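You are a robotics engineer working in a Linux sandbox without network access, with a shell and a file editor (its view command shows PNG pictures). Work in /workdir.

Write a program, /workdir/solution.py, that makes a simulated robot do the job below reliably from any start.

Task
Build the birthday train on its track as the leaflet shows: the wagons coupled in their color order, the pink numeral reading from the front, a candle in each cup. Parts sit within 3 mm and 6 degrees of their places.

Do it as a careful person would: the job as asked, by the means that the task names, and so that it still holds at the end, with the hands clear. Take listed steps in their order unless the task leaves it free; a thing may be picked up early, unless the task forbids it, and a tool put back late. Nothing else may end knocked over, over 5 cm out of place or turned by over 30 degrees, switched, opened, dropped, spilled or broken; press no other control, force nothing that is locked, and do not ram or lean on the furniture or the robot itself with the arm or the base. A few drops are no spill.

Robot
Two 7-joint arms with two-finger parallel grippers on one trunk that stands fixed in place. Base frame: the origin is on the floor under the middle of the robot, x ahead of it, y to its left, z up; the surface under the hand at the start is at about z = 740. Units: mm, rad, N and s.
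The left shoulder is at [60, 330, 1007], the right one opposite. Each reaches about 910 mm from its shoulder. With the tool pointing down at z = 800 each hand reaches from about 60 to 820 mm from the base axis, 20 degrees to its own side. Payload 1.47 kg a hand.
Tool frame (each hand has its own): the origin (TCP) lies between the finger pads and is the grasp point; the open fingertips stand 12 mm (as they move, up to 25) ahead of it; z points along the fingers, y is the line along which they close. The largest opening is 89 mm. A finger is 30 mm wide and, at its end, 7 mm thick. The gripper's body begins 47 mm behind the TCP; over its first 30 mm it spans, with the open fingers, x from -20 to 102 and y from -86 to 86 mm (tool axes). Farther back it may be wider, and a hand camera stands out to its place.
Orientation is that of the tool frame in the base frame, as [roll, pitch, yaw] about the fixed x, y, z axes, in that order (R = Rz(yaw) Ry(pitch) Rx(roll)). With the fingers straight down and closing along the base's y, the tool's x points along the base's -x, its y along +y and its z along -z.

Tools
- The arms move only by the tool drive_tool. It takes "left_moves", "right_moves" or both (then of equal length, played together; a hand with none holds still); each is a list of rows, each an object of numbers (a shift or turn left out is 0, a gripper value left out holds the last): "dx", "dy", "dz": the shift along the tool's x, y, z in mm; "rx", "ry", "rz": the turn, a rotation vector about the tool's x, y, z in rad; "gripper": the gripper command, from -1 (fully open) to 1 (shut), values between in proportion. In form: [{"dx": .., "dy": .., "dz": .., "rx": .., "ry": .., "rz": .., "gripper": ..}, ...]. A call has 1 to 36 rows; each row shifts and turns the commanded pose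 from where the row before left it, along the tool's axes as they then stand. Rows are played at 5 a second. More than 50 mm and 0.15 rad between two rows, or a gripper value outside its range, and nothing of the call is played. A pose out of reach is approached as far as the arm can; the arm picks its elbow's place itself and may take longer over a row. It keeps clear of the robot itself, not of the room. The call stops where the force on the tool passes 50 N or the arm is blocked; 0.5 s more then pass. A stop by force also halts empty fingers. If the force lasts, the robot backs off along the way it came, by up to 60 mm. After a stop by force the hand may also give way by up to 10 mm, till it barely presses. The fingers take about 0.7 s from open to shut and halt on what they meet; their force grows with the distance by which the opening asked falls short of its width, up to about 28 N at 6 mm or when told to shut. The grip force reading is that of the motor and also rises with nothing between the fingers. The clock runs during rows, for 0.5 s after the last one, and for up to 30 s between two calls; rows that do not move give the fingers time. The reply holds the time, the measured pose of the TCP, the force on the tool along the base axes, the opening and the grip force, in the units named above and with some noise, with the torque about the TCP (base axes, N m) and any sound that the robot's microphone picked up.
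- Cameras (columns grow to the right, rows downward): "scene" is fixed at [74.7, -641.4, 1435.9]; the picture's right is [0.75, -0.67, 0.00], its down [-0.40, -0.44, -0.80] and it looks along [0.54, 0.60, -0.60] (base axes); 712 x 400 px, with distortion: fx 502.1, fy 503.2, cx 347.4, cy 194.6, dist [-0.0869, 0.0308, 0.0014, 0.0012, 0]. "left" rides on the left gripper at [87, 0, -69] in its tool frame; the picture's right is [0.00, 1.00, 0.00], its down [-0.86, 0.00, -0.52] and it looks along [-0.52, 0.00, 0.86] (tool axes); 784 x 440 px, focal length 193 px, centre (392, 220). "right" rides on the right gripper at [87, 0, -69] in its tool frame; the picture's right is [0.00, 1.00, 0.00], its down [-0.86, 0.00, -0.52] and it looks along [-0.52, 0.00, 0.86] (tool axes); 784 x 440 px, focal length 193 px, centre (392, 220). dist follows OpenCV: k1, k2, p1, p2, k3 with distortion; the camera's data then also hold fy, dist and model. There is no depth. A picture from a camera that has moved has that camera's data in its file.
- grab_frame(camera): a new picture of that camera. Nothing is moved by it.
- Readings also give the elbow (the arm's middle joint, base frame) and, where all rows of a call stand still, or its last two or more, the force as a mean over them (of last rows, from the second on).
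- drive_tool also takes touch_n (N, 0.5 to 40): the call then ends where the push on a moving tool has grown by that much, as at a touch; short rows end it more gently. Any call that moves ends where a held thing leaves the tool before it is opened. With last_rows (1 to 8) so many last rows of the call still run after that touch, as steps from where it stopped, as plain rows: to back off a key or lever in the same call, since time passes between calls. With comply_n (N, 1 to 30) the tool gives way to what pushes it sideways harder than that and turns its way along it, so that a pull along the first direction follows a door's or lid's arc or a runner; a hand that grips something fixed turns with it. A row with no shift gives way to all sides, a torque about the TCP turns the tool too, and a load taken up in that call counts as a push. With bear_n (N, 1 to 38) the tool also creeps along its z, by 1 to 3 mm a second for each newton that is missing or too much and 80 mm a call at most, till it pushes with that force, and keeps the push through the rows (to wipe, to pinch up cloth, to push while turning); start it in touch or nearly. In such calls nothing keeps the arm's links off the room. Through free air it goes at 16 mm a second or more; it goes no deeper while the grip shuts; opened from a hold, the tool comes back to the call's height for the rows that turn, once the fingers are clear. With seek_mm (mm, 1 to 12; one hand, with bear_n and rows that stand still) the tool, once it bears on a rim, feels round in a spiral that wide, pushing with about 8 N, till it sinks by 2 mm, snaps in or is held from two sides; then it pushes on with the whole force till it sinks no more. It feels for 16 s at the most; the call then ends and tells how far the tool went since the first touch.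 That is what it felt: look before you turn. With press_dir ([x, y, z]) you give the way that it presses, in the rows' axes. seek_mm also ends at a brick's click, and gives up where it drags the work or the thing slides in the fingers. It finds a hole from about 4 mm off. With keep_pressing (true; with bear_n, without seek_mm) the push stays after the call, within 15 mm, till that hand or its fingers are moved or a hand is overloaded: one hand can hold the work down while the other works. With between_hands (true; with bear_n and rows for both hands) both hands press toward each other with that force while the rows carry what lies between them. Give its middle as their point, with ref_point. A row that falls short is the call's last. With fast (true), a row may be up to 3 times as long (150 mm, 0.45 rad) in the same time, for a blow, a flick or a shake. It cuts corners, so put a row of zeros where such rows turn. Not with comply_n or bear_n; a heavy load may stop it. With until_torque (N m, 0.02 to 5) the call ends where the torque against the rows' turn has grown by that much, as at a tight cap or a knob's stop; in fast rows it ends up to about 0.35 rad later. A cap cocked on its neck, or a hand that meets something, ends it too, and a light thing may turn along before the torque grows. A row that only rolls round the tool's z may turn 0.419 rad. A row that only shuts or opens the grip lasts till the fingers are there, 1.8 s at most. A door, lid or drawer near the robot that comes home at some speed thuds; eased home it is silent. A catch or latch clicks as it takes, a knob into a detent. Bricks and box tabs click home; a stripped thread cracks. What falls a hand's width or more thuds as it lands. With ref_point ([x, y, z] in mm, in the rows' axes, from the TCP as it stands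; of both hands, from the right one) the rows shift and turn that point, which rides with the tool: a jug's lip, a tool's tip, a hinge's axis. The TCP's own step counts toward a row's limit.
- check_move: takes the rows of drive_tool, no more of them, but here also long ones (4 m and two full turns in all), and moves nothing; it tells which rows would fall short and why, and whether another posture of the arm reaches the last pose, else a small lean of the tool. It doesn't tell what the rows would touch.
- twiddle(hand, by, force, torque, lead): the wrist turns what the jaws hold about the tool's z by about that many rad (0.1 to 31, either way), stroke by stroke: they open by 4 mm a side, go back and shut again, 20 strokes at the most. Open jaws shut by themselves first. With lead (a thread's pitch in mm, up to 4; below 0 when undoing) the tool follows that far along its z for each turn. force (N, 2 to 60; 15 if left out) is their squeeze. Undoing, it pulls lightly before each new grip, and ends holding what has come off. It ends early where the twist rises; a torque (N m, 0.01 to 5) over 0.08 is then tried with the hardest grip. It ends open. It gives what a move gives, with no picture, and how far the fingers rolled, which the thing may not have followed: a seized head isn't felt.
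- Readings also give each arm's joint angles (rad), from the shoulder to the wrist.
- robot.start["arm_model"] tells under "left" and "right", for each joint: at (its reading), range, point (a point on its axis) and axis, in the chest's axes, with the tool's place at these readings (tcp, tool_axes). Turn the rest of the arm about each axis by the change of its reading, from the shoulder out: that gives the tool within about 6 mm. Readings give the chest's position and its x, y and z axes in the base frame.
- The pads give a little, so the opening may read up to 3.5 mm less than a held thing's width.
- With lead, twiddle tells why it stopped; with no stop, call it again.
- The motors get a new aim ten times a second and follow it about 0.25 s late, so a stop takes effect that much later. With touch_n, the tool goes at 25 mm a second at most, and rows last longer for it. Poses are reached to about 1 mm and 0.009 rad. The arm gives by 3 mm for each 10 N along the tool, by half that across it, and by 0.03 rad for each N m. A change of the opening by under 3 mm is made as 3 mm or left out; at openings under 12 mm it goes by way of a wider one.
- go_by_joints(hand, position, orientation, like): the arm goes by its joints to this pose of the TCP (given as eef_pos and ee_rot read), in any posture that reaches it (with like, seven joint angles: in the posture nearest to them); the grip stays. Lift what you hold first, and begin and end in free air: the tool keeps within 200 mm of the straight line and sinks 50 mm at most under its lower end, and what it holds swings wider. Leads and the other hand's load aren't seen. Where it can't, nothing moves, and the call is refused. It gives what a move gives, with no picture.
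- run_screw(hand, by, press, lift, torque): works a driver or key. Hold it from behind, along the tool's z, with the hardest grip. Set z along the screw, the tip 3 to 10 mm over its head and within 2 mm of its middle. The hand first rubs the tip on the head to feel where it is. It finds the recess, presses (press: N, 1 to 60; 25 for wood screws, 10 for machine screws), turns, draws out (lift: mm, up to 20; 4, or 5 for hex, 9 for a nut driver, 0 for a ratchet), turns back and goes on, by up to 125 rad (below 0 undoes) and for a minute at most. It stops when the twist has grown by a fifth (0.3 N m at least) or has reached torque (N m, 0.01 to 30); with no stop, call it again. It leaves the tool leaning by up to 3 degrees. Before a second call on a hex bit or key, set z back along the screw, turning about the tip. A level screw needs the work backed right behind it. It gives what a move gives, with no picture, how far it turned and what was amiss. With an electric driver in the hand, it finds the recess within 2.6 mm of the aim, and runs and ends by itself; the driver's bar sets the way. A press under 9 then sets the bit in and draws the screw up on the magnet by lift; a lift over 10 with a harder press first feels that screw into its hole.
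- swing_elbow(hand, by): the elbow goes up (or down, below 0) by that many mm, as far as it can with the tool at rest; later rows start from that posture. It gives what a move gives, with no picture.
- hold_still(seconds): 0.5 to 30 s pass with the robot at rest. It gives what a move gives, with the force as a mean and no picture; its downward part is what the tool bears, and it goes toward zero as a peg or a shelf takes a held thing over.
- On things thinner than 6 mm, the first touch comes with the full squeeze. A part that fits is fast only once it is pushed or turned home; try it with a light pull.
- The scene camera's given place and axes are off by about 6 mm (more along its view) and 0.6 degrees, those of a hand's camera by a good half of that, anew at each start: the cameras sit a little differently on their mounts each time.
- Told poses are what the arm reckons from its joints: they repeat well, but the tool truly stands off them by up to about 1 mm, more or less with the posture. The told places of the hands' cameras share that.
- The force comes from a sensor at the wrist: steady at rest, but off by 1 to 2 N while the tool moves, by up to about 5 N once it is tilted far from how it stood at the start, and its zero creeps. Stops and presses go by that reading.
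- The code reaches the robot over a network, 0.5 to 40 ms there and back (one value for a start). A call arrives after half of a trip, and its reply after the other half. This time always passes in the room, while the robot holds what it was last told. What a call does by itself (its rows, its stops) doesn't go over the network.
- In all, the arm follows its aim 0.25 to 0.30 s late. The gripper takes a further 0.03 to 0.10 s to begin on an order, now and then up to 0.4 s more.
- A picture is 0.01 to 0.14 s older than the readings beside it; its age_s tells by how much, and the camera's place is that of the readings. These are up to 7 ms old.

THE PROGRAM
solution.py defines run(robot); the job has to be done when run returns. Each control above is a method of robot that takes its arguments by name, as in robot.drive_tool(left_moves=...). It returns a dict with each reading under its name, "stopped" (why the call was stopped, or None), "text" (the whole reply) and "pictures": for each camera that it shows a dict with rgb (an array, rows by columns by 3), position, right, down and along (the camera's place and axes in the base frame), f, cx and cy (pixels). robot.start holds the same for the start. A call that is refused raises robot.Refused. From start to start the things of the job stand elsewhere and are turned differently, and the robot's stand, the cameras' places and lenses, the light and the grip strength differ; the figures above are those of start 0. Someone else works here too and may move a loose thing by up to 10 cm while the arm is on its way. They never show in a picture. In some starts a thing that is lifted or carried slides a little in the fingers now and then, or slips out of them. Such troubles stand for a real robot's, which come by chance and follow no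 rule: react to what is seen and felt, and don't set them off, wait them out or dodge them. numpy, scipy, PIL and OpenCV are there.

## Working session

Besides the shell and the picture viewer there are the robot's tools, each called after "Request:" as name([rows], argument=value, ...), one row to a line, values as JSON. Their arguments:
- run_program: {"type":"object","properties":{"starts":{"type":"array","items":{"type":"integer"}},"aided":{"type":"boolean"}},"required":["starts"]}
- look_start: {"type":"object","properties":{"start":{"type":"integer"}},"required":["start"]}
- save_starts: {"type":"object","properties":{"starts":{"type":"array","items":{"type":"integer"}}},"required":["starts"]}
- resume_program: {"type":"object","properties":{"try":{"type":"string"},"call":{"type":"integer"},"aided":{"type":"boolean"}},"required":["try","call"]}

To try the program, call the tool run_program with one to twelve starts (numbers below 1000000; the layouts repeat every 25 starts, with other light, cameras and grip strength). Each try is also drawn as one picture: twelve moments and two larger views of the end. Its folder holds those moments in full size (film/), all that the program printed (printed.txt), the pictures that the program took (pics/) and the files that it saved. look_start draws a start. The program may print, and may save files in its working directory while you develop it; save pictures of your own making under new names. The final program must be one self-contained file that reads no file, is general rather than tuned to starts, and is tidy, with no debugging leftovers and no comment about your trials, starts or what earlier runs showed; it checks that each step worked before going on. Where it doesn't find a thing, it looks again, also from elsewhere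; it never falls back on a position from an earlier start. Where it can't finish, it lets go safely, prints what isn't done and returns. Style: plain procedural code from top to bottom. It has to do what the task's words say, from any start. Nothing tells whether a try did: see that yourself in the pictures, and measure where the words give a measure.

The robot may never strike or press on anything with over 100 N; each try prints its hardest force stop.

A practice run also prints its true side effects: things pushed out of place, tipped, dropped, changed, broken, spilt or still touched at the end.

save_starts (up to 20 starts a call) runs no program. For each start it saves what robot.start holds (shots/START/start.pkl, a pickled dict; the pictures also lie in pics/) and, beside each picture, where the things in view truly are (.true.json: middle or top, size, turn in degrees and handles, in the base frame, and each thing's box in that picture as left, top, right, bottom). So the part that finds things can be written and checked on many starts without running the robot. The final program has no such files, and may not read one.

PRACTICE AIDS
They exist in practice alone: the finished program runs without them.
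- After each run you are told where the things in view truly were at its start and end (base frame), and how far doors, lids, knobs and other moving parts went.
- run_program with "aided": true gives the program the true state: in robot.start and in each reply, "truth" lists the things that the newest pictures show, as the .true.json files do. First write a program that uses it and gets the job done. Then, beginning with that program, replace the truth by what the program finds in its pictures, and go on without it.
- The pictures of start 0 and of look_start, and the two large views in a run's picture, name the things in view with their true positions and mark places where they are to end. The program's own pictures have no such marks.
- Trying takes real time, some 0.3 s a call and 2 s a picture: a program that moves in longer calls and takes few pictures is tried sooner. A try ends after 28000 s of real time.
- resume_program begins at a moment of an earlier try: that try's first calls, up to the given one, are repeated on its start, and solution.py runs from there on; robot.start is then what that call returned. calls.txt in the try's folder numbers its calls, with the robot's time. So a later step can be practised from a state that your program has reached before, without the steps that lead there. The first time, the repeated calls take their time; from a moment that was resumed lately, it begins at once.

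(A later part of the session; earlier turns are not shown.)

```bash
cd /workdir && sed -n 765,985p runs/040_start4009/trace.txt | cut -c1-175
```

```text
  481.1    #276 grab_frame {'camera': 'right'}
  481.1   make_view v73 (632.2 -394.7 776.1 | y-43.3 p0.0 r179.9) [0.1s]
  481.1     fit240 cup v[73] q0.96 (632.2 -395.5 739.9 | y-43.9 p-0.0 r0.0) moved(0.0 -0.4 -0.1) 0.4deg TRUE err(-0.8 -1.5 -0.1) yaw 1.0
  481.1     fit241 cup v[72, 73] q0.91 (631.9 -395.2 739.5 | y-43.7 p-0.0 r0.0) moved(-0.3 0.3 -0.5) 0.2deg TRUE err(-1.1 -1.2 -0.5) yaw 1.0
  482.4    #277 right 1 rows 1.0 -> [ 632.2 -394.6  776.3] gap 22.0 F [0.2 0.2 0.1] 
  482.4 feel_in 
  484.6    #278 right 21 rows  -> [ 601.6 -332.1  800.6] gap 0.0 F [-0.1 -0.4 -0.6] stopped in row 8 (right hand): the held thing left the tool; the commanded pose is now the 
  486.1    #279 hold_still {'seconds': 1}
  486.1 !!!!! SETBACK it slipped out of the fingers
  486.1 recover 
  487.6    #280 right 5 rows  -> [ 600.7 -332.2  844.8] gap 0.0 F [ 0.1 -0.2 -0.2] 
  487.6 work_on ========== cup 4
  487.6 find_again 
  487.6 look_around 
  489.2    #281 right 1 rows -1.0 -> [ 600.6 -332.3  845.1] gap 88.8 F [ 0.3 -0.3 -0.2] 
  492.6    #282 right 14 rows  -> [ 601.1 -331.9  900. ] gap 88.8 F [-0.1 -0.2 -0.5] 
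  492.6    #283 grab_frame {'camera': 'right'}
  492.6   make_view v74 (601.1 -331.9 900.0 | y-110.2 p-11.8 r-180.0) [0.1s]
  497.8    #284 right 23 rows  -> [ 601.4 -331.7  900.3] gap 88.8 F [ 0.1 -0.6 -0.3] 
  497.8    #285 grab_frame {'camera': 'right'}
  497.8   make_view v75 (601.4 -331.7 900.3 | y-0.4 p-12.0 r-179.9) [0.1s]
  503.1    #286 right 23 rows  -> [ 600.9 -331.4  900. ] gap 88.8 F [ 0.3 -0.1 -0.6] 
  503.1    #287 grab_frame {'camera': 'right'}
  503.1   make_view v76 (600.9 -331.4 900.0 | y109.6 p-11.9 r-179.8) [0.1s]
  503.1     fit242 rack v[74, 75, 76] q0.87 (725.0 -191.9 740.4 | y72.8 p-0.0 r-0.0) moved(0.1 -0.5 0.4) 0.4deg
  503.1     fit243 track v[74, 75, 76] q0.91 (548.9 160.7 740.1 | y-93.7 p0.1 r0.1) moved(-1.1 0.1 0.1) 0.2deg TRUE err(-0.7 0.0 -28.3) yaw -94.0
  503.1     fit244 orange v[74, 75, 76] q0.93 (528.3 -158.0 751.7 | y-93.4 p-0.3 r1.2) moved(0.0 -1.2 0.4) 0.2deg TRUE err(0.0 -0.8 -0.3) yaw -94.0
  503.1     fit245 track v[74, 75, 76] q0.91 (548.8 160.7 740.1 | y-93.7 p0.1 r0.1) moved(-0.1 0.0 0.1) 0.0deg TRUE err(-0.7 0.0 -28.3) yaw -94.0
  503.1     fit246 orange v[74, 75, 76] q0.92 (528.3 -158.0 751.7 | y-93.4 p-0.3 r1.2) moved(-0.0 -0.0 0.4) 0.0deg TRUE err(0.0 -0.8 -0.3) yaw -94.0
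  503.1     fit247 cup v[74, 75, 76] q0.82 (528.4 -134.6 773.8 | y-93.3 p0.3 r0.4) moved(-0.4 0.8 0.2) 0.0deg TRUE err(-0.7 -0.6 -0.2) yaw -20.0
  503.1     fit248 rack v[74, 75, 76] q0.87 (725.0 -192.0 740.4 | y72.8 p-0.0 r-0.0) moved(0.0 -0.0 0.4) 0.0deg
  503.1     fit249 candle v[74, 75, 76] q1.00 (703.1 -263.6 746.4 | y72.8 p-0.0 r0.0) moved(0.2 0.0 -0.0) 0.0deg TRUE err(-0.9 -0.6 0.9) yaw -107.0
  503.1     fit250 rack v[74, 75, 76] q0.87 (725.0 -192.0 740.4 | y72.8 p-0.0 r-0.0) moved(-0.0 -0.0 0.4) 0.0deg
  503.1     fit251 candle v[74, 75, 76] q0.99 (717.9 -215.8 746.4 | y72.8 p-0.0 r0.0) moved(0.2 0.0 -0.0) 0.0deg TRUE err(-1.2 -0.8 0.9) yaw -107.0
  503.1     search252 cup v[74, 75, 76] [0.2s]
  503.1         0.92 (648.7 -333.6 761.8 | y-180.0 p0.5 r-179.2) TRUE err(15.8 60.3 1.8) yaw 1.0
  503.1     fit253 rack v[74, 75, 76] q0.87 (725.1 -192.0 740.4 | y72.8 p-0.0 r-0.0) moved(0.0 -0.0 0.4) 0.0deg
  503.1     fit254 candle v[74, 75, 76] q1.00 (703.1 -263.6 746.4 | y72.8 p-0.0 r0.0) moved(-0.0 -0.0 -0.0) 0.0deg TRUE err(-0.9 -0.6 0.9) yaw -107.0
  503.1 work_on ========== cup 4
  503.1   plan_transfer cup right final=False w16.2 take(652.5 -340.1 782.7 | y-60.0 p19.0 r-180.0) give(606.9 -402.1 776.6 | y-23.3 p-52.0 r-156.0) [5.3s]
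  503.1    #288 check: every row is in reach
  503.1 pick_up 
  516.0    #289 right 31 rows  -> [ 651.8 -340.8  827.9] gap 88.8 F [ 0.4  0.  -0.6] 
  517.2    #290 right 1 rows 0.04954954954954949 -> [ 651.9 -340.8  828. ] gap 42.5 F [ 0.4  0.1 -0.5] 
  517.2    #291 grab_frame {'camera': 'right'}
  517.2   make_view v77 (651.9 -340.8 828.0 | y-60.0 p19.0 r180.0) [0.1s]
  517.2     fit255 cup v[77] q0.97 (649.9 -334.9 760.9 | y-59.7 p0.4 r179.4) moved(1.2 -1.4 -0.9) 1.5deg TRUE err(16.8 59.1 0.9) yaw 1.0
  518.2    #292 right 2 rows  -> [ 653.5 -342.3  814.2] gap 42.5 F [ 0.7  0.  -0.5] 
  520.6    #293 right 9 rows {'touch_n': 5} -> [ 653.5 -342.8  781.2] gap 42.5 F [ 0.5 -0.4 -0.6] 
  520.6   lower False (33.0, 4, 5) [0.0s]
  520.6    #294 grab_frame {'camera': 'right'}
  520.6   make_view v78 (653.5 -342.8 781.2 | y-60.1 p20.5 r179.2) [0.1s]
  520.6     fit256 cup v[78] q0.95 (650.2 -335.7 760.6 | y-59.8 p0.9 r179.8) moved(0.3 -0.8 -0.3) 0.6deg TRUE err(17.1 58.4 0.6) yaw 1.0
  520.6     fit257 cup v[77, 78] q0.97 (649.4 -334.2 759.5 | y-59.8 p1.0 r179.9) moved(-0.8 1.6 -1.1) 0.1deg TRUE err(16.3 60.0 -0.5) yaw 1.0
  522.1    #295 right 1 rows 1.0 -> [ 654.4 -343.   783.6] gap 0.0 F [ 0.7 -0.5  2.4] 
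  523.3    #296 right 1 rows 0.04954954954954949 -> [ 653.4 -342.5  781.7] gap 42.0 F [ 0.4 -0.2 -0.4] 
  523.3 !!!!! SETBACK the fingers closed on something else
  523.3 recover 
  524.8    #297 right 5 rows  -> [ 653.5 -342.   826.7] gap 42.0 F [ 0.6 -0.1 -0.6] 
  524.8 work_on ========== cup 4
  524.8 find_again 
  524.8 look_around 
  526.0    #298 right 1 rows -1.0 -> [ 653.5 -342.   826.7] gap 88.8 F [ 0.6  0.1 -0.5] 
  529.5    #299 right 15 rows  -> [ 649.1 -335.   900.6] gap 88.8 F [ 0.  -0.5 -0.2] 
  529.5    #300 grab_frame {'camera': 'right'}
  529.5   make_view v79 (649.1 -335.0 900.6 | y-110.2 p-11.7 r179.9) [0.1s]
  534.8    #301 right 23 rows  -> [ 649.  -334.6  900.1] gap 88.8 F [ 0.2  0.1 -0.1] 
  534.8    #302 grab_frame {'camera': 'right'}
  534.8   make_view v80 (649.0 -334.6 900.1 | y-0.5 p-12.0 r179.8) [0.1s]
  540.1    #303 right 23 rows  -> [ 649.  -334.8  899.8] gap 88.8 F [ 0.3 -0.3 -0.3] 
  540.1    #304 grab_frame {'camera': 'right'}
  540.1   make_view v81 (649.0 -334.8 899.8 | y109.7 p-11.8 r-179.9) [0.1s]
  540.1     fit258 rack v[79, 80, 81] q0.93 (725.4 -192.2 739.7 | y73.0 p-0.0 r-0.0) moved(0.4 -0.3 -0.3) 0.2deg
  540.1     fit259 track v[79, 80, 81] q0.86 (549.1 160.7 739.7 | y-93.8 p0.1 r0.1) moved(0.3 -0.0 -0.3) 0.1deg TRUE err(-0.8 0.0 -28.6) yaw -94.0
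  540.1     fit260 orange v[79, 80, 81] q0.89 (528.3 -158.1 751.4 | y-93.1 p-0.3 r1.2) moved(0.3 -0.1 0.4) 0.4deg TRUE err(0.0 -0.9 -0.7) yaw -94.0
  540.1     fit261 rack v[79, 80, 81] q0.93 (725.4 -192.3 739.7 | y73.0 p-0.0 r-0.0) moved(0.0 -0.0 -0.3) 0.0deg
  540.1     fit262 candle v[79, 80, 81] q1.00 (703.5 -264.0 745.7 | y73.0 p-0.0 r0.0) moved(-0.2 -0.1 -0.0) 0.0deg TRUE err(-0.5 -1.0 0.2) yaw -107.0
  540.1     fit263 rack v[79, 80, 81] q0.93 (725.4 -192.3 739.6 | y73.0 p0.0 r-0.0) moved(-0.0 -0.0 -0.4) 0.0deg
  540.1     fit264 candle v[79, 80, 81] q0.96 (718.2 -216.2 745.6 | y73.0 p-0.0 r0.0) moved(-0.1 -0.1 -0.0) 0.0deg TRUE err(-0.8 -1.2 0.1) yaw -107.0
  540.1     fit265 rack v[79, 80, 81] q0.93 (725.4 -192.3 739.6 | y73.0 p0.0 r-0.0) moved(0.0 -0.0 -0.4) 0.0deg
  540.1     fit266 candle v[79, 80, 81] q0.97 (732.9 -168.0 745.6 | y73.0 p0.0 r-0.0) moved(-0.2 -0.1 0.0) 0.0deg TRUE err(-0.1 -1.0 0.1) yaw -107.0
  540.1     search267 cup v[79, 80, 81] [0.3s]
  540.1         0.90 (643.1 -335.8 761.1 | y-179.6 p0.1 r-179.9) TRUE err(-0.9 -0.8 1.1) yaw -95.0
  540.1     fit268 rack v[79, 80, 81] q0.92 (725.4 -192.3 739.6 | y73.0 p0.0 r-0.0) moved(0.0 -0.0 -0.4) 0.0deg
  540.1     fit269 candle v[79, 80, 81] q1.00 (703.5 -264.0 745.6 | y73.0 p-0.0 r0.0) moved(-0.0 -0.0 -0.0) 0.0deg TRUE err(-0.5 -1.1 0.1) yaw -107.0
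  540.1 work_on ========== cup 4
  540.1   plan_transfer cup right final=False w16.2 take(648.7 -341.3 781.9 | y-44.6 p19.8 r180.0) give(606.9 -402.1 776.6 | y-23.3 p-52.0 r-156.0) [6.0s]
  540.1    #305 check: every row is in reach
  540.1 pick_up 
  553.4    #306 right 29 rows  -> [ 648.9 -341.6  826.8] gap 88.8 F [ 0.5  0.2 -0.3] 
  554.5    #307 right 1 rows 0.04954954954954949 -> [ 648.9 -341.6  827. ] gap 42.5 F [ 0.5 -0.1  0.1] 
  554.5    #308 grab_frame {'camera': 'right'}
  554.5   make_view v82 (648.9 -341.6 827.0 | y-44.5 p19.8 r-179.9) [0.1s]
  554.5     fit270 cup v[82] q1.00 (643.5 -335.9 760.3 | y-43.6 p0.4 r-179.7) moved(0.4 -0.1 -0.8) 0.7deg TRUE err(-0.5 -0.8 0.3) yaw -95.0
  555.6    #309 right 2 rows  -> [ 648.9 -341.5  814.4] gap 42.5 F [ 0.5 -0.1 -0.4] 
  558.0    #310 right 9 rows {'touch_n': 5} -> [ 649.4 -342.4  781.3] gap 42.5 F [ 0.3  0.1 -0.3] 
  558.0   lower False (33.0, 4, 5) [0.0s]
  558.0    #311 grab_frame {'camera': 'right'}
  558.0   make_view v83 (649.4 -342.4 781.3 | y-44.4 p20.4 r-179.5) [0.1s]
  558.0     fit271 cup v[83] q1.00 (643.9 -336.3 760.1 | y-43.6 p0.2 r-179.7) moved(0.4 -0.4 -0.2) 0.2deg TRUE err(-0.1 -1.2 0.1) yaw -95.0
  558.0     fit272 cup v[82, 83] q0.99 (643.0 -335.4 759.3 | y-43.7 p0.3 r-179.9) moved(-0.9 0.9 -0.7) 0.2deg TRUE err(-1.0 -0.3 -0.7) yaw -95.0
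  559.3    #312 right 1 rows 1.0 -> [ 649.9 -343.   784.2] gap 0.0 F [ 0.5 -0.5  3.7] 
  560.5    #313 right 1 rows 0.04954954954954949 -> [ 649.6 -342.3  781.1] gap 42.0 F [ 0.6  0.3 -0.3] 
  560.5 !!!!! SETBACK the fingers closed on something else
  560.5 recover 
  562.0    #314 right 5 rows  -> [ 649.7 -342.7  826.4] gap 42.0 F [ 0.3 -0.4 -0.3] 
  562.0 work_on ========== cup 4
  562.0 find_again 
  562.0 look_around 
  563.2    #315 right 1 rows -1.0 -> [ 649.2 -342.9  826.3] gap 88.8 F [ 0.9  0.  -0.5] 
  567.1    #316 right 17 rows  -> [ 643.  -335.8  900.2] gap 88.8 F [ 0.1 -0.4  0.3] 
  567.1    #317 grab_frame {'camera': 'right'}
  567.1   make_view v84 (643.0 -335.8 900.2 | y-110.6 p-11.9 r179.8) [0.1s]
  572.4    #318 right 23 rows  -> [ 642.5 -335.7  899.8] gap 88.8 F [ 0.2 -0.5  0.1] 
  572.4    #319 grab_frame {'camera': 'right'}
  572.4   make_view v85 (642.5 -335.7 899.8 | y-0.8 p-11.9 r179.8) [0.1s]
  577.7    #320 right 23 rows  -> [ 642.8 -336.   899.9] gap 88.8 F [ 0.7 -0.3 -0.1] 
  577.7    #321 grab_frame {'camera': 'right'}
  577.7   make_view v86 (642.8 -336.0 899.9 | y109.6 p-11.9 r180.0) [0.1s]
  577.7     fit273 rack v[84, 85, 86] q0.91 (725.5 -192.3 740.1 | y73.1 p0.0 r-0.0) moved(0.1 -0.0 0.1) 0.1deg
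  577.7     fit274 track v[84, 85, 86] q0.82 (548.5 160.7 739.7 | y-93.7 p0.1 r0.1) moved(-0.6 0.0 -0.3) 0.1deg TRUE err(-1.0 0.0 -28.6) yaw -94.0
  577.7     fit275 orange v[84, 85, 86] q0.91 (528.2 -158.1 751.2 | y-92.6 p-0.3 r1.2) moved(-0.2 0.0 0.2) 0.3deg TRUE err(-0.1 -0.8 -0.9) yaw -94.0
  577.7     fit276 rack v[84, 85, 86] q0.91 (725.5 -192.3 740.1 | y73.1 p0.0 r-0.0) moved(-0.0 -0.0 0.1) 0.0deg
  577.7     fit277 candle v[84, 85, 86] q1.00 (703.4 -264.2 746.1 | y73.1 p0.0 r0.0) moved(-0.3 -0.1 -0.0) 0.0deg TRUE err(-0.6 -1.2 0.6) yaw -107.0
  577.7     fit278 rack v[84, 85, 86] q0.91 (725.5 -192.3 740.1 | y73.1 p0.0 r-0.0) moved(-0.0 -0.0 0.1) 0.0deg
  577.7     fit279 candle v[84, 85, 86] q1.00 (717.9 -216.4 746.1 | y73.1 p0.0 r-0.0) moved(-0.4 -0.1 0.0) 0.0deg TRUE err(-1.1 -1.3 0.6) yaw -107.0
  577.7     fit280 rack v[84, 85, 86] q0.91 (725.5 -192.3 740.1 | y73.1 p0.0 r-0.0) moved(0.0 -0.0 0.1) 0.0deg
  577.7     fit281 candle v[84, 85, 86] q0.99 (732.7 -168.1 746.0 | y73.1 p0.0 r-0.0) moved(-0.3 -0.1 0.0) 0.0deg TRUE err(-0.3 -1.1 0.5) yaw -107.0
  577.7     search282 cup v[84, 85, 86] [0.2s]
  577.7         0.90 (643.5 -329.1 761.4 | y-179.6 p-0.1 r-179.8) TRUE err(0.5 4.9 1.4) yaw -98.0
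  577.7     fit283 rack v[84, 85, 86] q0.91 (725.5 -192.3 740.1 | y73.1 p0.0 r-0.0) moved(0.0 -0.0 0.1) 0.0deg
  577.7     fit284 candle v[84, 85, 86] q1.00 (703.4 -264.2 746.1 | y73.1 p0.0 r0.0) moved(-0.0 -0.0 0.0) 0.0deg TRUE err(-0.6 -1.2 0.6) yaw -107.0
  577.7 work_on ========== cup 4
  577.7   plan_transfer cup right final=False w16.2 take(639.7 -335.9 782.3 | y-119.6 p19.8 r180.0) give(606.9 -402.1 776.6 | y-23.3 p-52.0 r-156.0) [6.3s]
  577.7    #322 check: every row is in reach
  577.7 pick_up 
  592.6    #323 right 36 rows  -> [ 639.9 -336.4  830.7] gap 88.8 F [ 0.3  0.  -0.2] 
  594.0    #324 right 4 rows  -> [ 639.5 -336.3  827.2] gap 88.8 F [ 0.4 -0.2 -0.2] 
  595.1    #325 right 1 rows 0.04954954954954949 -> [ 639.5 -336.3  827.3] gap 42.5 F [ 0.7  0.2 -0.2] 
  595.1    #326 grab_frame {'camera': 'right'}
  595.1   make_view v87 (639.5 -336.3 827.3 | y-119.3 p19.5 r-179.9) [0.1s]
  595.1     fit285 cup v[87] q0.97 (642.8 -329.6 760.7 | y-119.7 p0.3 r-179.8) moved(-0.7 -0.5 -0.8) 0.6deg TRUE err(-0.1 4.4 0.7) yaw -98.0
  596.2    #327 right 2 rows  -> [ 639.  -336.3  815.3] gap 42.5 F [ 0.6 -0.2 -0.2] 
  598.6    #328 right 9 rows {'touch_n': 5} -> [ 638.7 -336.8  782.1] gap 42.5 F [ 0.4 -0.2  0.1] 
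  598.6   lower False (33.0, 4, 5) [0.0s]
  598.6    #329 grab_frame {'camera': 'right'}
  598.6   make_view v88 (638.7 -336.8 782.1 | y-119.7 p20.3 r-179.6) [0.1s]
  598.6     fit286 cup v[88] q0.97 (642.6 -330.4 760.4 | y-119.7 p0.4 r-179.8) moved(-0.2 -0.8 -0.3) 0.1deg TRUE err(-0.4 3.6 0.4) yaw -98.0
  598.6     fit287 cup v[87, 88] q1.00 (643.4 -328.8 759.2 | y-119.7 p0.5 r179.9) moved(0.8 1.6 -1.1) 0.3deg TRUE err(0.4 5.3 -0.8) yaw -98.0
  599.7    #330 right 2 rows  -> [ 639.6 -336.4  782. ] gap 42.5 F [ 0.5 -0.3 -0.2] 
  600.8    #331 right 1 rows 1.0 -> [ 640.  -336.6  784.5] gap 0.0 F [-1.1 -0.7  6.4] 
  602.0    #332 right 1 rows 0.04954954954954949 -> [ 639.4 -336.1  782.9] gap 42.0 F [0.2 0.2 2. ] 
  602.0 !!!!! SETBACK the fingers closed on something else
  602.0 recover 
  603.6    #333 right 5 rows  -> [ 639.3 -336.5  826.5] gap 42.0 F [ 0.5  0.2 -0.2] 
  603.6 work_on ========== cup 4
  603.6 find_again 
  603.6 look_around 
  604.7    #334 right 1 rows -1.0 -> [ 639.3 -336.5  826.6] gap 88.8 F [ 0.5 -0.2 -0.3] 
  607.5    #335 right 11 rows  -> [ 643.1 -328.9  900.4] gap 88.8 F [ 0.2 -0.7  0.1] 
  607.5    #336 grab_frame {'camera': 'right'}
  607.5   make_view v89 (643.1 -328.9 900.4 | y-109.7 p-12.0 r179.9) [0.1s]
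  612.8    #337 right 23 rows  -> [ 643.4 -328.8  900.3] gap 88.8 F [ 0.6 -0.2  0.2] 
  612.8    #338 grab_frame {'camera': 'right'}
  612.8   make_view v90 (643.4 -328.8 900.3 | y-0.1 p-11.8 r-179.8) [0.1s]
  618.0    #339 right 23 rows  -> [ 643.6 -328.9  900.4] gap 88.8 F [ 0.4 -0.4 -0.2] 
  618.0    #340 grab_frame {'camera': 'right'}
  618.0   make_view v91 (643.6 -328.9 900.4 | y110.1 p-12.1 r179.9) [0.1s]
  618.0     fit288 rack v[89, 90, 91] q0.86 (725.4 -192.1 739.8 | y73.1 p0.1 r-0.0) moved(-0.1 0.1 -0.2) 0.0deg
  618.0     fit289 track v[89, 90, 91] q0.83 (548.7 160.7 740.1 | y-93.7 p0.1 r0.1) moved(0.2 -0.0 0.1) 0.0deg TRUE err(-1.0 0.0 -28.3) yaw -94.0
  618.0     fit290 orange v[89, 90, 91] q0.91 (528.3 -158.0 751.7 | y-92.9 p-0.3 r1.2) moved(0.2 0.1 0.3) 0.2deg TRUE err(0.0 -0.7 -0.3) yaw -94.0
  618.0     fit291 rack v[89, 90, 91] q0.86 (725.4 -192.1 739.8 | y73.1 p0.1 r-0.0) moved(0.0 -0.0 -0.2) 0.0deg
  618.0     fit292 candle v[89, 90, 91] q1.00 (703.4 -264.0 745.9 | y73.1 p0.0 r-0.0) moved(0.2 0.1 0.0) 0.0deg TRUE err(-0.6 -1.0 0.4) yaw -107.0
  618.0     fit293 rack v[89, 90, 91] q0.87 (725.4 -192.2 739.8 | y73.1 p0.1 r-0.0) moved(-0.0 -0.0 -0.2) 0.0deg
  618.0     fit294 candle v[89, 90, 91] q0.99 (717.9 -216.2 745.8 | y73.1 p0.0 r-0.0) moved(0.1 0.0 0.0) 0.0deg TRUE err(-1.1 -1.2 0.3) yaw -107.0
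  618.0     fit295 rack v[89, 90, 91] q0.87 (725.4 -192.2 739.8 | y73.1 p0.1 r-0.0) moved(-0.0 -0.0 -0.2) 0.0deg
  618.0     fit296 candle v[89, 90, 91] q0.98 (732.7 -168.0 745.8 | y73.1 p0.1 r-0.0) moved(0.1 0.0 0.0) 0.0deg TRUE err(-0.3 -0.9 0.3) yaw -107.0
  618.0     search297 cup v[89, 90, 91] [0.2s]
  618.0         0.89 (660.8 -335.5 761.6 | y178.7 p0.1 r179.9) TRUE err(-0.2 -0.5 1.6) yaw -92.0
  618.0     fit298 rack v[89, 90, 91] q0.87 (725.4 -192.2 739.8 | y73.1 p0.1 r-0.0) moved(-0.0 -0.0 -0.2) 0.0deg
  618.0     fit299 candle v[89, 90, 91] q1.00 (703.4 -264.0 745.9 | y73.1 p0.1 r-0.0) moved(0.0 -0.0 0.0) 0.0deg TRUE err(-0.6 -1.0 0.4) yaw -107.0
  618.0 work_on ========== cup 4
  618.0   plan_transfer cup right final=False w16.2 take(658.9 -327.9 782.4 | y103.6 p19.9 r179.9) give(606.9 -402.1 776.6 | y-23.3 p-52.0 r-156.0) [6.6s]
  618.0    #341 check: right hand would fall short: row 8, 9 (row 8: joint 5, 7 at its end (1 is at the shoulder); short by 8.0 mm and 0.367 rad; another posture of the arm 
  631.3    #342 right 26 rows  -> [ 340.  -460.3  999.6] gap 88.8 F [ 0.5 -0.2  0. ] 
  632.3    #343 joints right [-0.16 -0.6  -0.22  2.47 -0.13  1.26  0.13] 
  632.3   plan_transfer cup right final=False w16.2 take(658.8 -327.9 782.4 | y104.6 p19.9 r179.9) give(606.9 -402.1 776.6 | y-23.3 p-52.0 r-156.0) [6.3s]
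  632.3    #344 check: right hand would fall short: row 10, 11 (row 10: joint 5, 7 at its end (1 is at the shoulder); short by 9.0 mm and 0.349 rad; another posture of the a
  632.3    #345 check: every row is in reach
  632.3   plan_transfer cup right final=False w22.0 take(658.0 -345.8 768.7 | y74.7 p-55.1 r180.0) give(620.8 -402.7 775.6 | y171.0 p18.9 r164.7) [6.0s]
  632.3    #346 check: every row is in reach
  632.3 pick_up 
  649.8    #347 right 23 rows  -> [ 658.8 -345.9  814. ] gap 88.8 F [ 0.8  0.4 -0.3] 
  651.0    #348 right 1 rows -0.08108108108108114 -> [ 658.7 -345.7  813.8] gap 48.0 F [ 0.8  0.5 -0.3] 
  651.0    #349 grab_frame {'camera': 'right'}
  651.0   make_view v92 (658.7 -345.7 813.8 | y74.8 p-55.2 r179.6) [0.1s]
  651.0     fit300 cup v[92] q0.96 (660.4 -336.4 761.4 | y-105.0 p1.1 r-179.9) moved(-0.4 -0.9 -0.2) 1.0deg TRUE err(-0.6 -1.2 1.4) yaw -92.0
  652.2    #350 right 2 rows  -> [ 658.1 -346.9  802. ] gap 48.0 F [1.  0.6 0. ] 
  654.5    #351 right 9 rows {'touch_n': 5} -> [ 658.3 -347.1  769.6] gap 48.0 F [ 1.2  0.5 -0.5] 
  654.5   lower False (33.0, 4, 5) [0.0s]
  654.5    #352 grab_frame {'camera': 'right'}
  654.5   make_view v93 (658.3 -347.1 769.6 | y74.8 p-55.9 r-179.8) [0.1s]
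  654.5     fit301 cup v[93] q0.94 (660.4 -336.1 761.2 | y-105.3 p1.9 r-179.4) moved(0.0 0.3 -0.1) 1.0deg TRUE err(-0.4 -0.8 1.2) yaw -92.0
  654.5     fit302 cup v[92, 93] q0.98 (660.5 -336.1 760.6 | y-105.5 p1.5 r-179.3) moved(0.0 0.0 -0.6) 0.5deg TRUE err(-0.3 -0.9 0.6) yaw -92.0
  655.8    #353 right 1 rows 1.0 -> [ 657.8 -347.5  768.9] gap 20.8 F [ 1.3  0.5 -0.3] 
  655.8 set_down 
  663.6    #354 right 36 rows  -> [ 624.  -396.3  789.2] gap 20.8 F [ 0.4  0.4 -0.7] 
  665.8    #355 right 8 rows  -> [ 619.2 -403.3  791.5] gap 20.8 F [ 0.7  0.5 -0.6] 
  665.8    #356 grab_frame {'camera': 'right'}
  665.8   make_view v94 (619.2 -403.3 791.5 | y170.8 p19.1 r164.7) [0.1s]
  665.8     fit303 cup v[94] q0.89 (624.6 -400.2 778.2 | y-45.3 p-68.7 r-136.7) moved(-0.0 0.1 -0.4) 0.2deg TRUE err(-1.8 -1.2 0.5) yaw 12.0
  665.8     fit304 cup v[94] q0.92 (624.9 -400.2 777.7 | y-46.6 p-69.0 r-135.2) moved(0.3 0.1 3.1) 0.5deg TRUE err(-1.4 -1.2 0.2) yaw 12.0
  665.8     fit305 cup v[94] q0.98 (627.1 -400.1 776.6 | y-48.4 p-70.1 r-133.2) moved(2.4 0.2 -2.0) 1.8deg TRUE err(0.8 -1.1 -0.8) yaw 12.0
  666.9    #357 right 2 rows  -> [ 619.2 -402.9  784.8] gap 20.8 F [ 0.3  0.1 -0.6] 
  669.8    #358 right 14 rows {'touch_n': 3} -> [ 619.6 -403.7  770.9] gap 20.8 F [0.7 0.2 0. ] stopped in row 12 (right hand): the force on the tool changed by as much as was
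  669.8   lower True (20, 1.5, 3) [0.0s]
  669.8 let_go 
  670.8    #359 right 1 rows 0.30180180180180183 -> [ 619.9 -403.6  771.8] gap 30.5 F [1.4 0.9 1.8] 
  672.3    #360 right 5 rows  -> [ 618.7 -403.9  816.4] gap 30.8 F [ 0.5  0.  -0.5] 
  672.3 work_on ========== cup 4
  672.3 find_again 
```

```bash
cd /workdir && cat src/a_shapes.py src/g_plan.py
```

```text
"""Builds the birthday train on its track, step by step as the leaflet shows.

Every part has a shape model. The hand cameras find the parts by colour and
outline, a planner picks a hand and a grasp (setting a part down in between
where one grasp won't do), and each part is lowered by touch and looked at again.
Lengths are in mm, poses are 4 x 4 matrices in the base frame.
"""
import functools
import itertools

import cv2
import numpy as np
from scipy.ndimage import binary_closing, binary_dilation, binary_fill_holes, gaussian_filter1d
from scipy.spatial.transform import Rotation

TABLE = 740.0
HANDS = {'left': 1, 'right': -1}


class Setback(Exception):
    """A step didn't go as planned; look again and try anew."""


class Impasse(Exception):
    """The job can't be finished."""


def attempt(action, *arguments):
    """Whether the action went through without a setback."""
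    try:
        action(*arguments)
    except Setback:
        return False
    return True


# ---------------------------------------------------------------- poses

def frame(x=0.0, y=0.0, z=0.0, yaw=0.0, pitch=0.0, roll=0.0):
    """A pose from a position and angles in degrees."""
    a, b, c = np.radians([yaw, pitch, roll])
    ca, sa, cb, sb, cc, sc = np.cos(a), np.sin(a), np.cos(b), np.sin(b), np.cos(c), np.sin(c)
    return np.array([[ca * cb, ca * sb * sc - sa * cc, ca * sb * cc + sa * sc, x],
                     [sa * cb, sa * sb * sc + ca * cc, sa * sb * cc - ca * sc, y],
                     [-sb, cb * sc, cb * cc, z],
                     [0, 0, 0, 1]])


def level_frame(point, tool):
    """An upright frame at this point, with its y as near as may be along the tool's."""
    return frame(*point, np.degrees(np.arctan2(-tool[0, 1], tool[1, 1])))


def carry(pose, points):
    return np.asarray(points, float) @ pose[:3, :3].T + pose[:3, 3]


def inverse(pose):
    return np.linalg.inv(pose)


def shifted(pose, shift):
    return frame(*shift) @ pose


def turned(pose, rotation_vector, pivot):
    turn = np.eye(4)
    turn[:3, :3] = Rotation.from_rotvec(rotation_vector).as_matrix()
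    turn[:3, 3] = pivot - turn[:3, :3] @ pivot
    return turn @ pose


def turn_between(a, b):
    """The rotation vector, in base axes, that turns pose a into pose b."""
    return Rotation.from_matrix(b[:3, :3] @ a[:3, :3].T).as_rotvec()


def length(vectors):
    return np.linalg.norm(vectors, axis=-1)


def unit(vectors):
    return vectors / np.maximum(length(vectors), 1e-9)[..., None]


# ---------------------------------------------------------------- shapes
# A shape is a list of convex pieces. A piece is a colour and two rings of points.
# A part's origin is the middle of its foot, and its x points to the train's rear.

def rectangle(x0, x1, width, z, y=0.0):
    return np.array([[x0, y - width / 2, z], [x1, y - width / 2, z],
                     [x1, y + width / 2, z], [x0, y + width / 2, z]], float)


def circle(x, diameter, z, corners=24):
    angles = np.arange(corners) * 2 * np.pi / corners
    radius = diameter / 2 * (1 + 3.3 / corners ** 2)
    return np.stack([x + radius * np.cos(angles), radius * np.sin(angles), np.full(corners, z)], 1)


def box(colour, x0, x1, width, z0, z1, y=0.0):
    return colour, rectangle(x0, x1, width, z0, y), rectangle(x0, x1, width, z1, y)


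def cone(colour, x, d0, d1, z0, z1):
    return colour, circle(x, d0, z0), circle(x, d1, z1)


def hoop(x, diameter, z):
    return circle(0, diameter, x)[:, [2, 0, 1]] + [0, 0, z]


def barrel(colour, x0, x1, diameter, z):
    return colour, hoop(x0, diameter, z), hoop(x1, diameter, z)


def wheels(xs, z):
    return [('black', *(circle(0, 24, side * y, 16)[:, [1, 2, 0]] + [x, 0, z] for y in (20.5, 26.5)))
            for x in xs for side in (-1, 1)]


def prism(colour, outline, axis, lo, hi):
    return (colour, *(np.insert(np.array(outline, float), axis, end, axis=1) for end in (lo, hi)))


def face_plane(corners, inside):
    middle = corners.mean(0)
    normal = unit(np.cross(corners - middle, np.roll(corners, -1, 0) - middle).sum(0))
    normal *= np.sign(normal @ (middle - inside))
    return np.append(normal, normal @ middle)


def shape(pieces, rounded=(), rims=()):
    """Faces and edges of the pieces. Rounded pieces get no edges; rims are mouths of holes and painted hoops."""
    planes, edges = [], []
    for index, (colour, low, high) in enumerate([*pieces, *rounded]):
        inside, count = np.vstack([low, high]).mean(0), len(low)
        ends = [face_plane(low, inside), face_plane(high, inside)]
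        sides = [face_plane(np.array([low[i - 1], low[i], high[i], high[i - 1]]), inside) for i in range(count)]
        planes.append(np.array(ends + sides))
        for i in range(count if index < len(pieces) else 0):
            for a, b, face, other in ((low[i - 1], low[i], ends[0], sides[i]),
                                      (high[i - 1], high[i], ends[1], sides[i]),
                                      (low[i - 1], high[i - 1], sides[i - 1], sides[i])):
                edges.append((a, b, face[:3], other[:3], face[:3] @ other[:3] < 0.8, index, colour))
    for rim in rims:
        for a, b in zip(np.roll(rim, 1, 0), rim):
            out = unit((a + b) / 2 - rim.mean(0)) if np.ptp(rim[:, 2]) else np.array([0.0, 0.0, 1.0])
            edges.append((a + 0.15 * out, b + 0.15 * out, out, out, True, -1, pieces[0][0]))
    model = dict(zip(('a', 'b', 'face', 'other', 'sharp', 'piece', 'colour'), map(np.array, zip(*edges))))
    model['solids'] = [(colour, np.vstack([low, high])) for colour, low, high in [*pieces, *rounded]]
    model['planes'] = np.vstack(planes)
    model['first'] = np.cumsum([0] + [len(p) for p in planes[:-1]])
    model['points'] = np.vstack([points for _, points in model['solids']])
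    model['middle'] = (model['points'].min(0) + model['points'].max(0)) / 2
    model['radius'] = length(model['points'] - model['middle']).max()
    return model


def depth_in(model, points):
    """How deep these points lie inside the model; negative outside."""
    outside = points @ model['planes'][:, :3].T - model['planes'][:, 3]
    return -np.maximum.reduceat(outside, model['first'], axis=1).min(1)


def wagon_shape(colour, holes):
    return shape([box(colour, -40, 40, 40, 11.2, 30), cone('gold', -51, 17.5, 17.5, 18, 21.6),
                  cone('gold', 51, 6, 6, 14.6, 27.2), *wheels((-24, 24), 12)],
                 [box('gold', 40, 57.5, 12, 12, 14.6)], [*holes, circle(-51, 8, 21.6)])


CUP_HOLES = [circle(-22, 19, 30), circle(22, 19, 30)]
SHAPES = {
    'track': shape([box('red', -52, 52, 40, 22, 42), box('wood', -66, 394, 36.4, 0, 16),
                    box('wood', -66, 394, 11, 0, 16, 34.5), box('wood', -66, 394, 11, 0, 16, -34.5),
                    cone('gold', 63, 6, 6, 27, 39.5), *wheels((-35, -9, 33.5), 23.5)],
                   [box('wood', -66, 394, 58, 0, 12), box('red', 26.5, 37.5, 11, 42, 56),
                    box('gold', 52, 69.5, 12, 24.5, 27), box('black', -64, -52, 34, 17, 28)],
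                   [rectangle(-45.6, 5.4, 23.1, 42)]),
    'rack': shape([box('wood', -100, 100, 40, 0, 23)]),
    'boiler': shape([barrel('teal', -27.6, 28.1, 32, 24.5), box('teal', -25.6, 23.6, 22.3, 0, 17),
                     cone('teal', -15.7, 17, 17, 35, 42.7), cone('wood', -15.7, 7.2, 7.2, 42.7, 52.5)],
                    [cone('gold', 11, 11.5, 9, 39, 50), barrel('gold', -33, -28, 9, 24.5)],
                    [hoop(x, 32.4, 24.5) for x in (-3.7, -1.2, 20.4, 22.9)]),
    'cab': shape([box('yellow', -17.7, 17.7, 35.4, 0, 42.4), box('red', -20, 20, 40, 43, 46)]),
    'stack': shape([cone('black', 0, 15.5, 15.5, 0, 12), cone('black', 0, 15.5, 25, 12, 22),
                    cone('black', 0, 25, 25, 22, 31.3)]),
    'purple': wagon_shape('purple', [rectangle(-20.5, 20.5, 17, 30)]),
    'blue': wagon_shape('blue', CUP_HOLES),
    'orange': wagon_shape('orange', CUP_HOLES),
    'numeral': shape([box('pink', -20, 20, 15.4, 0, 11.8), box('pink', 3, 12.8, 11.7, 11.8, 64),
                      box('pink', -20, 20, 11.7, 23, 32),
                      prism('pink', [(-20, 32), (-10.5, 32), (3, 50.5), (3, 64)], 1, -5.85, 5.85)]),
    'cup': shape([cone('gold', 0, 22, 22, 11, 20), cone('gold', 0, 16.2, 16.2, 0, 11)], rims=[circle(0, 14.7, 20)]),
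    'candle': shape([cone('white', 0, 12, 12, 1, 64)],
                    [cone('white', 0, 12, 3, 64, 71), cone('white', 0, 9, 11, 0, 1)]),
}

# The ways a part can come to rest on the table, as (pitch, roll); the first is upright.
ON_SIDE = [(0, 0), (0, 90), (0, -90), (0, 180)]
RESTS = {'track': [(0, 0)], 'rack': [(0, 0)], 'boiler': [(0, 0), (0, 86), (0, -86), (90, 0)],
         'cab': [(0, 0), (87, 0), (180, 0)], 'stack': [(0, 0), (80, 0), (180, 0)],
         'cup': [(0, 0), (82, 0), (180, 0)], 'candle': [(0, 0), (90, 0)],
         'numeral': [(0, 0), (0, 92), (0, -92), (90, 0), (-90, 0), (103, 0), (-126, 0)],
         'purple': ON_SIDE, 'blue': ON_SIDE, 'orange': ON_SIDE}
ROUND = ('stack', 'cup', 'candle')
WAGONS = ('purple', 'blue', 'orange')
FIXTURES = ('track', 'rack')
SYMMETRY = {'cab': 90, 'rack': 180}


def resting(kind, rest, yaw, x=0.0, y=0.0, z=TABLE):
    """The pose of a part that rests at height z with its first piece over (x, y)."""
    pose = frame(0, 0, 0, yaw, *rest)
    body = carry(pose, SHAPES[kind]['solids'][0][1]).mean(0)
    return shifted(pose, (x - body[0], y - body[1], z - carry(pose, SHAPES[kind]['points'])[:, 2].min()))


def distinct_yaws(kind, rest, step):
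    if rest[0] % 180:
        return range(0, 360, step)
    return [0] if kind in ROUND else range(0, SYMMETRY.get(kind, 360), step)


def look_alikes(kind, pose, step=15):
    """The poses that leave the part looking the same."""
    if kind in ROUND and abs(pose[2, 2]) < 0.97:
        pose = pose @ frame(yaw=np.degrees(np.arctan2(pose[2, 1], pose[2, 0])))
    return [pose @ frame(yaw=yaw) for yaw in range(0, 360, step if kind in ROUND else SYMMETRY.get(kind, 360))]


def nearest_alike(kind, pose, other):
    return max(look_alikes(kind, pose, 2), key=lambda alike: (alike[:3, :3] * other[:3, :3]).sum())


def middle_of(kind, pose):
    return carry(pose, SHAPES[kind]['middle'])


def apart(kind, pose, other):
    """The distance in mm and the angle in degrees between two poses of a part."""
    return (length(middle_of(kind, pose) - middle_of(kind, other)),
            np.degrees(length(turn_between(nearest_alike(kind, pose, other), other))))


def fingertip(gap):
    """How far the fingertips stand ahead of the TCP at this opening."""
    return np.sqrt(55 ** 2 - ((gap - 18) / 2) ** 2) - 30.3


@functools.lru_cache(maxsize=None)
def gripper_shape(gap):
    tip, pad = fingertip(gap), gap / 2
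    pieces = [prism('white', [(-49, -90), (-49, -54), (-38, -46.5), (38, -46.5), (49, -54), (49, -90)], 0, -24, 24)]
    for side in (-1, 1):
        link = np.array([(pad + 2, tip - 46), (pad + 7, tip - 36), (pad + 17, tip - 38), (pad + 42, tip - 62),
                         (pad + 42, tip - 74), (8, -75)]) * [side, 1]
        pieces += [box('black', -15.5, 15.5, 7.4, tip - 42, tip, side * (pad + 3.7)),
                   box('black', -8, 8, 14, tip - 52, tip - 11, side * (pad + 7)),
                   prism('black', link, 0, -14, 14)]
    return shape(pieces)


# ---------------------------------------------------------------- choosing hand and grasp

# Where the pads take a part: the part's axis along which they close, the width there,
# the point between the pads, how far the fingertips reach past it, and a cost.
GRIPS = {'boiler': [('y', 32, (0, 0, 24.5), 7.5, 0), ('x', 56, (0, 0, 24.5), -7, 2)],
         'cab': [('y', 40, (0, 0, 44.5), 10.5, 0), ('y', 35.4, (0, 0, 16), 8, 1.5), ('z', 46, (0, 0, 23), 4, 3)],
         'stack': [('y', 25, (0, 0, 27), 8, 0), ('y', 15.5, (0, 0, 2), 4, 2), ('z', 31.3, (0, 0, 15.6), 4, 3)],
         'cup': [('y', 22, (0, 0, 15.5), 4.3, 0), ('y', 22, (0, 0, 18), 2.5, 1.5), ('y', 16.2, (0, 0, 1), 1.5, 2),
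                 ('z', 20, (0, 0, 10), 4, 3)],
         'candle': [('y', 12, (0, 0, 52), 10, 0), ('y', 12, (0, 0, 20), 4, 2), ('z', 71, (0, 0, 35.5), 4, 3.5)],
         'numeral': [('y', 12, (3, 0, 40), 10, 0), ('x', 40, (0, 0, 27.5), 8, 0.5), ('z', 64, (8, 0, 32), 4, 3)],
         **dict.fromkeys(WAGONS, [('y', 40, (0, 0, 26), 4.5, 0),
                                  *(('x', 80, (0, y, z), 5, 2) for y in (-14, 14) for z in (17, 24))])}
CLOSING = {'x': frame(yaw=90), 'y': frame(), 'z': frame(roll=90)}
# That point's offset from the pad's middle line, a limit to the fingertips' reach past it, and a cost.
PAD_PLACES = [(0, 99, 0), (7, 99, 0.5), (-7, 99, 0.5), (0, 3, 0.8), (4.5, 3, 0.9), (-4.5, 3, 0.9),
              (8, 3, 1.1), (-8, 3, 1.1), (12.5, 3, 1.6), (-12.5, 3, 1.6)]
PITCHES = [quarter + angle for quarter in range(0, 360, 90) for angle in (0, 10, 20, 35, 45, 55, 70, 80)]
HOVER = 45.0
SLACK = 9.0


@functools.lru_cache(maxsize=None)
def grasps(kind):
    """The tool's poses in the part's frame at which only the pads meet it, their widths and costs."""
    model, found = SHAPES[kind], []
    for (axis, width, point, depth, cost), pitch, flip, (side, limit, extra) in itertools.product(
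            GRIPS[kind], PITCHES, (0, 180), PAD_PLACES):
        tool = (frame(*point) @ CLOSING[axis] @ frame(pitch=pitch) @ frame(yaw=flip, roll=180)
                @ frame(side, 0, min(depth, limit) - fingertip(width)))
        points = carry(tool, np.vstack(hand_points(width, width + SLACK)))
        if (depth_in(model, points[length(points - model['middle']) < model['radius'] + 1]) < -0.7).all():
            found.append((tool, width, cost + extra))
    return tuple(map(np.array, zip(*found)))


def tool_costs(world, maps, hand, tools, widths):
    """How awkward each tool pose is for this hand; infinite where it is out of reach or meets something."""
    costs = np.full(len(tools), np.inf)
    tilt = np.degrees(np.arccos((-tools[:, 2, 2]).clip(-1, 1)))
    index = np.nonzero((tilt < 62) & (abs(tools[:, 2, 1]) < 0.55) & (tools[:, 1, 3] * HANDS[hand] > -330))[0]
    stretch, twist, bend, _ = posture(world['shoulder'][hand], frame(z=HOVER) @ tools[index])
    costs[index] = np.where((stretch < 640) & (stretch > 220) & (abs(twist) < 2.8) & (bend > 0.3),
                            (tilt[index] / 35) ** 2 + 6 * tools[index, 2, 1] ** 2 + np.maximum(stretch - 610, 0) / 40
                            + 2 * np.maximum(abs(twist) - 2.2, 0) + 3 * np.maximum(0.6 - bend, 0), np.inf)
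    for banned_hand, banned in world['banned']:
        if banned_hand == hand:
            costs[(length((tools - banned)[:, :3, 3]) < 30) & ((tools * banned)[:, :3, :3].sum((1, 2)) > 2.95)] = np.inf
    for width in set(widths):
        index = np.nonzero(np.isfinite(costs) & (widths == width))[0]
        room = clearance(world, maps, hand, tools[index], width, width + SLACK)
        costs[index] += np.where(room > 1.2, 0.15 * np.maximum(3 - room, 0), np.inf)
    return costs


def grasp_costs(world, maps, kind, poses):
    """For each hand and grasp: the least cost over these poses of the part, and which pose gives it."""
    tools, widths, _ = grasps(kind)
    everywhere = (np.array(poses)[:, None] @ tools).reshape(-1, 4, 4)
    costs = np.array([tool_costs(world, maps, hand, everywhere, np.tile(widths, len(poses))) for hand in HANDS])
    costs = costs.reshape(2, len(poses), -1)
    return costs.min(1), costs.argmin(1)


def free_spots(world, maps, kind, near):
    """A few open places on the table, close to the points given."""
    bare = (maps['fingers'] == 0) & (cv2.morphologyEx(world['bare'], cv2.MORPH_CLOSE, square(91)) > 0)
    room = cv2.distanceTransform(bare.astype(np.uint8), cv2.DIST_L2, 3)
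    spots = np.array(list(itertools.product(range(300, 700, 20), range(-480, 481, 20))), float)
    spare = room[cells(spots)] - SHAPES[kind]['radius']
    costs = sum(length(spots - point[:2]) for point in near) / 500 - np.minimum(spare, 110) / 80
    chosen = []
    for index in np.argsort(costs):
        if spare[index] > 25 and len(chosen) < 6 and all(length(spots[index] - spot) > 110 for spot, _ in chosen):
            chosen.append((spots[index], costs[index] - costs.min()))
    return chosen


def stopovers(world, maps, kind, pose, goal):
    """Poses in which the part may be set down on its way, with their costs."""
    rests = RESTS[kind][:1] if pose[2, 2] > 0.8 else RESTS[kind]
    return [(resting(kind, rest, yaw, *spot), cost + (rest != (0, 0)))
            for spot, cost in free_spots(world, maps, kind, (pose[:3, 3], goal[:3, 3]))
            for rest in rests for yaw in distinct_yaws(kind, rest, 30)]


def rough_plan(world, maps, thing):
    """A pinch from above at any turn, good enough to lift the part out of a tight spot."""
    kind, pose = thing['kind'], thing['pose']
    middle, options = carry(pose, SHAPES[kind]['solids'][0][1].mean(0)), []
    for heading, lean, side, depth in itertools.product(range(0, 360, 10), (0, 20, 40), range(-12, 13, 6), (0, 2, 4)):
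        across = carry(inverse(frame(*middle, heading)) @ pose, SHAPES[kind]['points'])[:, 1]
        width = np.ceil(np.ptp(across))
        tool = (frame(*middle, heading) @ hand_pose(0, (across.min() + across.max()) / 2, 0, 0, lean)
                @ frame(side, 0, depth - fingertip(min(width, 89))))
        options.append((tool, min(width, 89), np.inf if width > 80 else width / 30 + abs(side) / 6 - depth / 2))
    tools, widths, grip_costs = map(np.array, zip(*options))
    total = np.array([tool_costs(world, maps, hand, tools, widths) + grip_costs for hand in HANDS])
    side, best = np.unravel_index(total.argmin(), total.shape)
    if not np.isfinite(total[side, best]):
        world['banned'] = []
        lose(world, thing, 'the fingers have no room round it')
    grasp = inverse(pose) @ tools[best]
    return dict(hand=list(HANDS)[side], width=widths[best], grasp=grasp, approach=grasp, target=pose, leg='rough')


def plan_transfer(world, thing, goal):
    """The first leg of the cheapest way to get the part to its goal.

    A round part that stands on its head is first tipped over, just above the table.
    """
    kind, pose = thing['kind'], thing['pose']
    maps = obstacle_maps(world, thing)
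    on_head = kind in ROUND and pose[2, 2] < -0.8
    for spot, _ in free_spots(world, maps, kind, [pose[:3, 3]])[:1] if on_head else []:
        goal = resting(kind, (105, 0), 0, *spot, TABLE + 8)
    tools, widths, grip_costs = grasps(kind)
    sources = look_alikes(kind, pose)
    if kind == 'boiler':
        pivot = frame(*GRIPS[kind][0][2])
        sources += [pose @ pivot @ frame(roll=roll) @ inverse(pivot) for roll in (-20, -13, -7, 7, 13, 20)]
    at_source, source_index = grasp_costs(world, maps, kind, sources)
    places = [goal]
    costs, choices = ([found] for found in grasp_costs(world, maps, kind, look_alikes(kind, goal)))
    onward = np.array(costs)
    if (at_source + costs[0] + grip_costs).min() > 6:
        extras = [0]
        for place, extra in stopovers(world, maps, kind, pose, goal):
            for column, entry in zip((places, extras, costs, choices),
                                     (place, extra, *grasp_costs(world, maps, kind, look_alikes(kind, place, 30)))):
                column.append(entry)
        costs, remaining = np.array(costs), np.append(0, np.full(len(places) - 1, np.inf))
        for _ in range(4):
            onward = costs + remaining[:, None, None]
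            remaining[1:] = ((costs + onward.min(0) + grip_costs).min((1, 2)) + extras + 4)[1:]
    total = at_source + onward.min(0) + grip_costs
    for side, hand in enumerate(HANDS):
        away = length((world['aim'][hand] - home(world, hand))[:3, 3]) > 10
        total[side] += abs(pose[1, 3] + goal[1, 3] - 2 * world['shoulder'][hand][1]) / 2000 - 0.15 * away
    side, grasp = np.unravel_index(total.argmin(), total.shape)
    if not np.isfinite(total[side, grasp]):
        return rough_plan(world, maps, thing)
    place = onward[:, side, grasp].argmin()
    source = sources[source_index[side, grasp]]
    thing['pose'] = nearest_alike(kind, pose, source)
    return dict(hand=list(HANDS)[side], width=widths[grasp], grasp=tools[grasp],
                approach=inverse(thing['pose']) @ source @ tools[grasp], leg='stopover' if place or on_head else 'last',
                target=look_alikes(kind, places[place], 30 if place else 15)[choices[place][side, grasp]])


def checked_plan(world, thing, goal):
    """A plan whose whole way the robot confirms."""
    for count in range(12):
        plan = plan_transfer(world, thing, goal)
        hand = plan['hand']
        use_hand(world, hand)
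        take, give = thing['pose'] @ plan['approach'], plan['target'] @ plan['grasp']
        there = [raised(take, HOVER + 10), take, raised(take, HOVER)]
        if in_reach(world, hand, [*there, raised(give, HOVER + 10), give]):
            return plan
        if length((world['aim'][hand] - home(world, hand))[:3, 3]) > 10 and count == 0:
            park(world, hand)
        else:
            world['banned'].append((hand, give if in_reach(world, hand, there) else take))
    raise Setback('no way there is in reach')
```

```bash
cd /workdir && ls runs/040_start4009/ runs/040_start4009/pics | head -30; ls runs/040_start4009/pics | wc -l; cat gripstat.py | head -40
```

```text
runs/040_start4009/:
calls.txt
film
film.png
fits.pkl
pics
printed.txt
solution.py
trace.txt
view000.pkl
view001.pkl
view002.pkl
view003.pkl
view004.pkl
view005.pkl
view006.pkl
view007.pkl
view008.pkl
view009.pkl
view010.pkl
view011.pkl
view012.pkl
view013.pkl
view014.pkl
view015.pkl
view016.pkl
view017.pkl
view018.pkl
view019.pkl
view020.pkl
294
import sys, glob, pickle, collections, numpy as np
S = collections.defaultdict(list)
for run in sum((sorted(glob.glob(f'/workdir/runs/{n}_start*')) for n in sys.argv[1].split(',')), []):
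    try: F = pickle.load(open(run + '/fits.pkl', 'rb'))
    except OSError: continue
    for i, f in enumerate(F):
        if 'guess' in f and tuple(f['spread'][:3]) == (0.3, 0.3, 0.3):
            three = F[i:i + 3]; q = np.array([t['result'][1] for t in three]); b = (q - [0, .08, .35]).argmax()
            d = (three[b]['result'][0] - f['guess'])[:3, 3]
            S[f['kind']].append((round(q[b], 2), round(float(np.linalg.norm(d)), 1), int(b), run[-12:], f['views'][0]))
for k, a in S.items():
    print(k, len(a), 'lowest q', sorted(a)[:4]); print('     largest', sorted(a, key=lambda x: -x[1])[:5])
```

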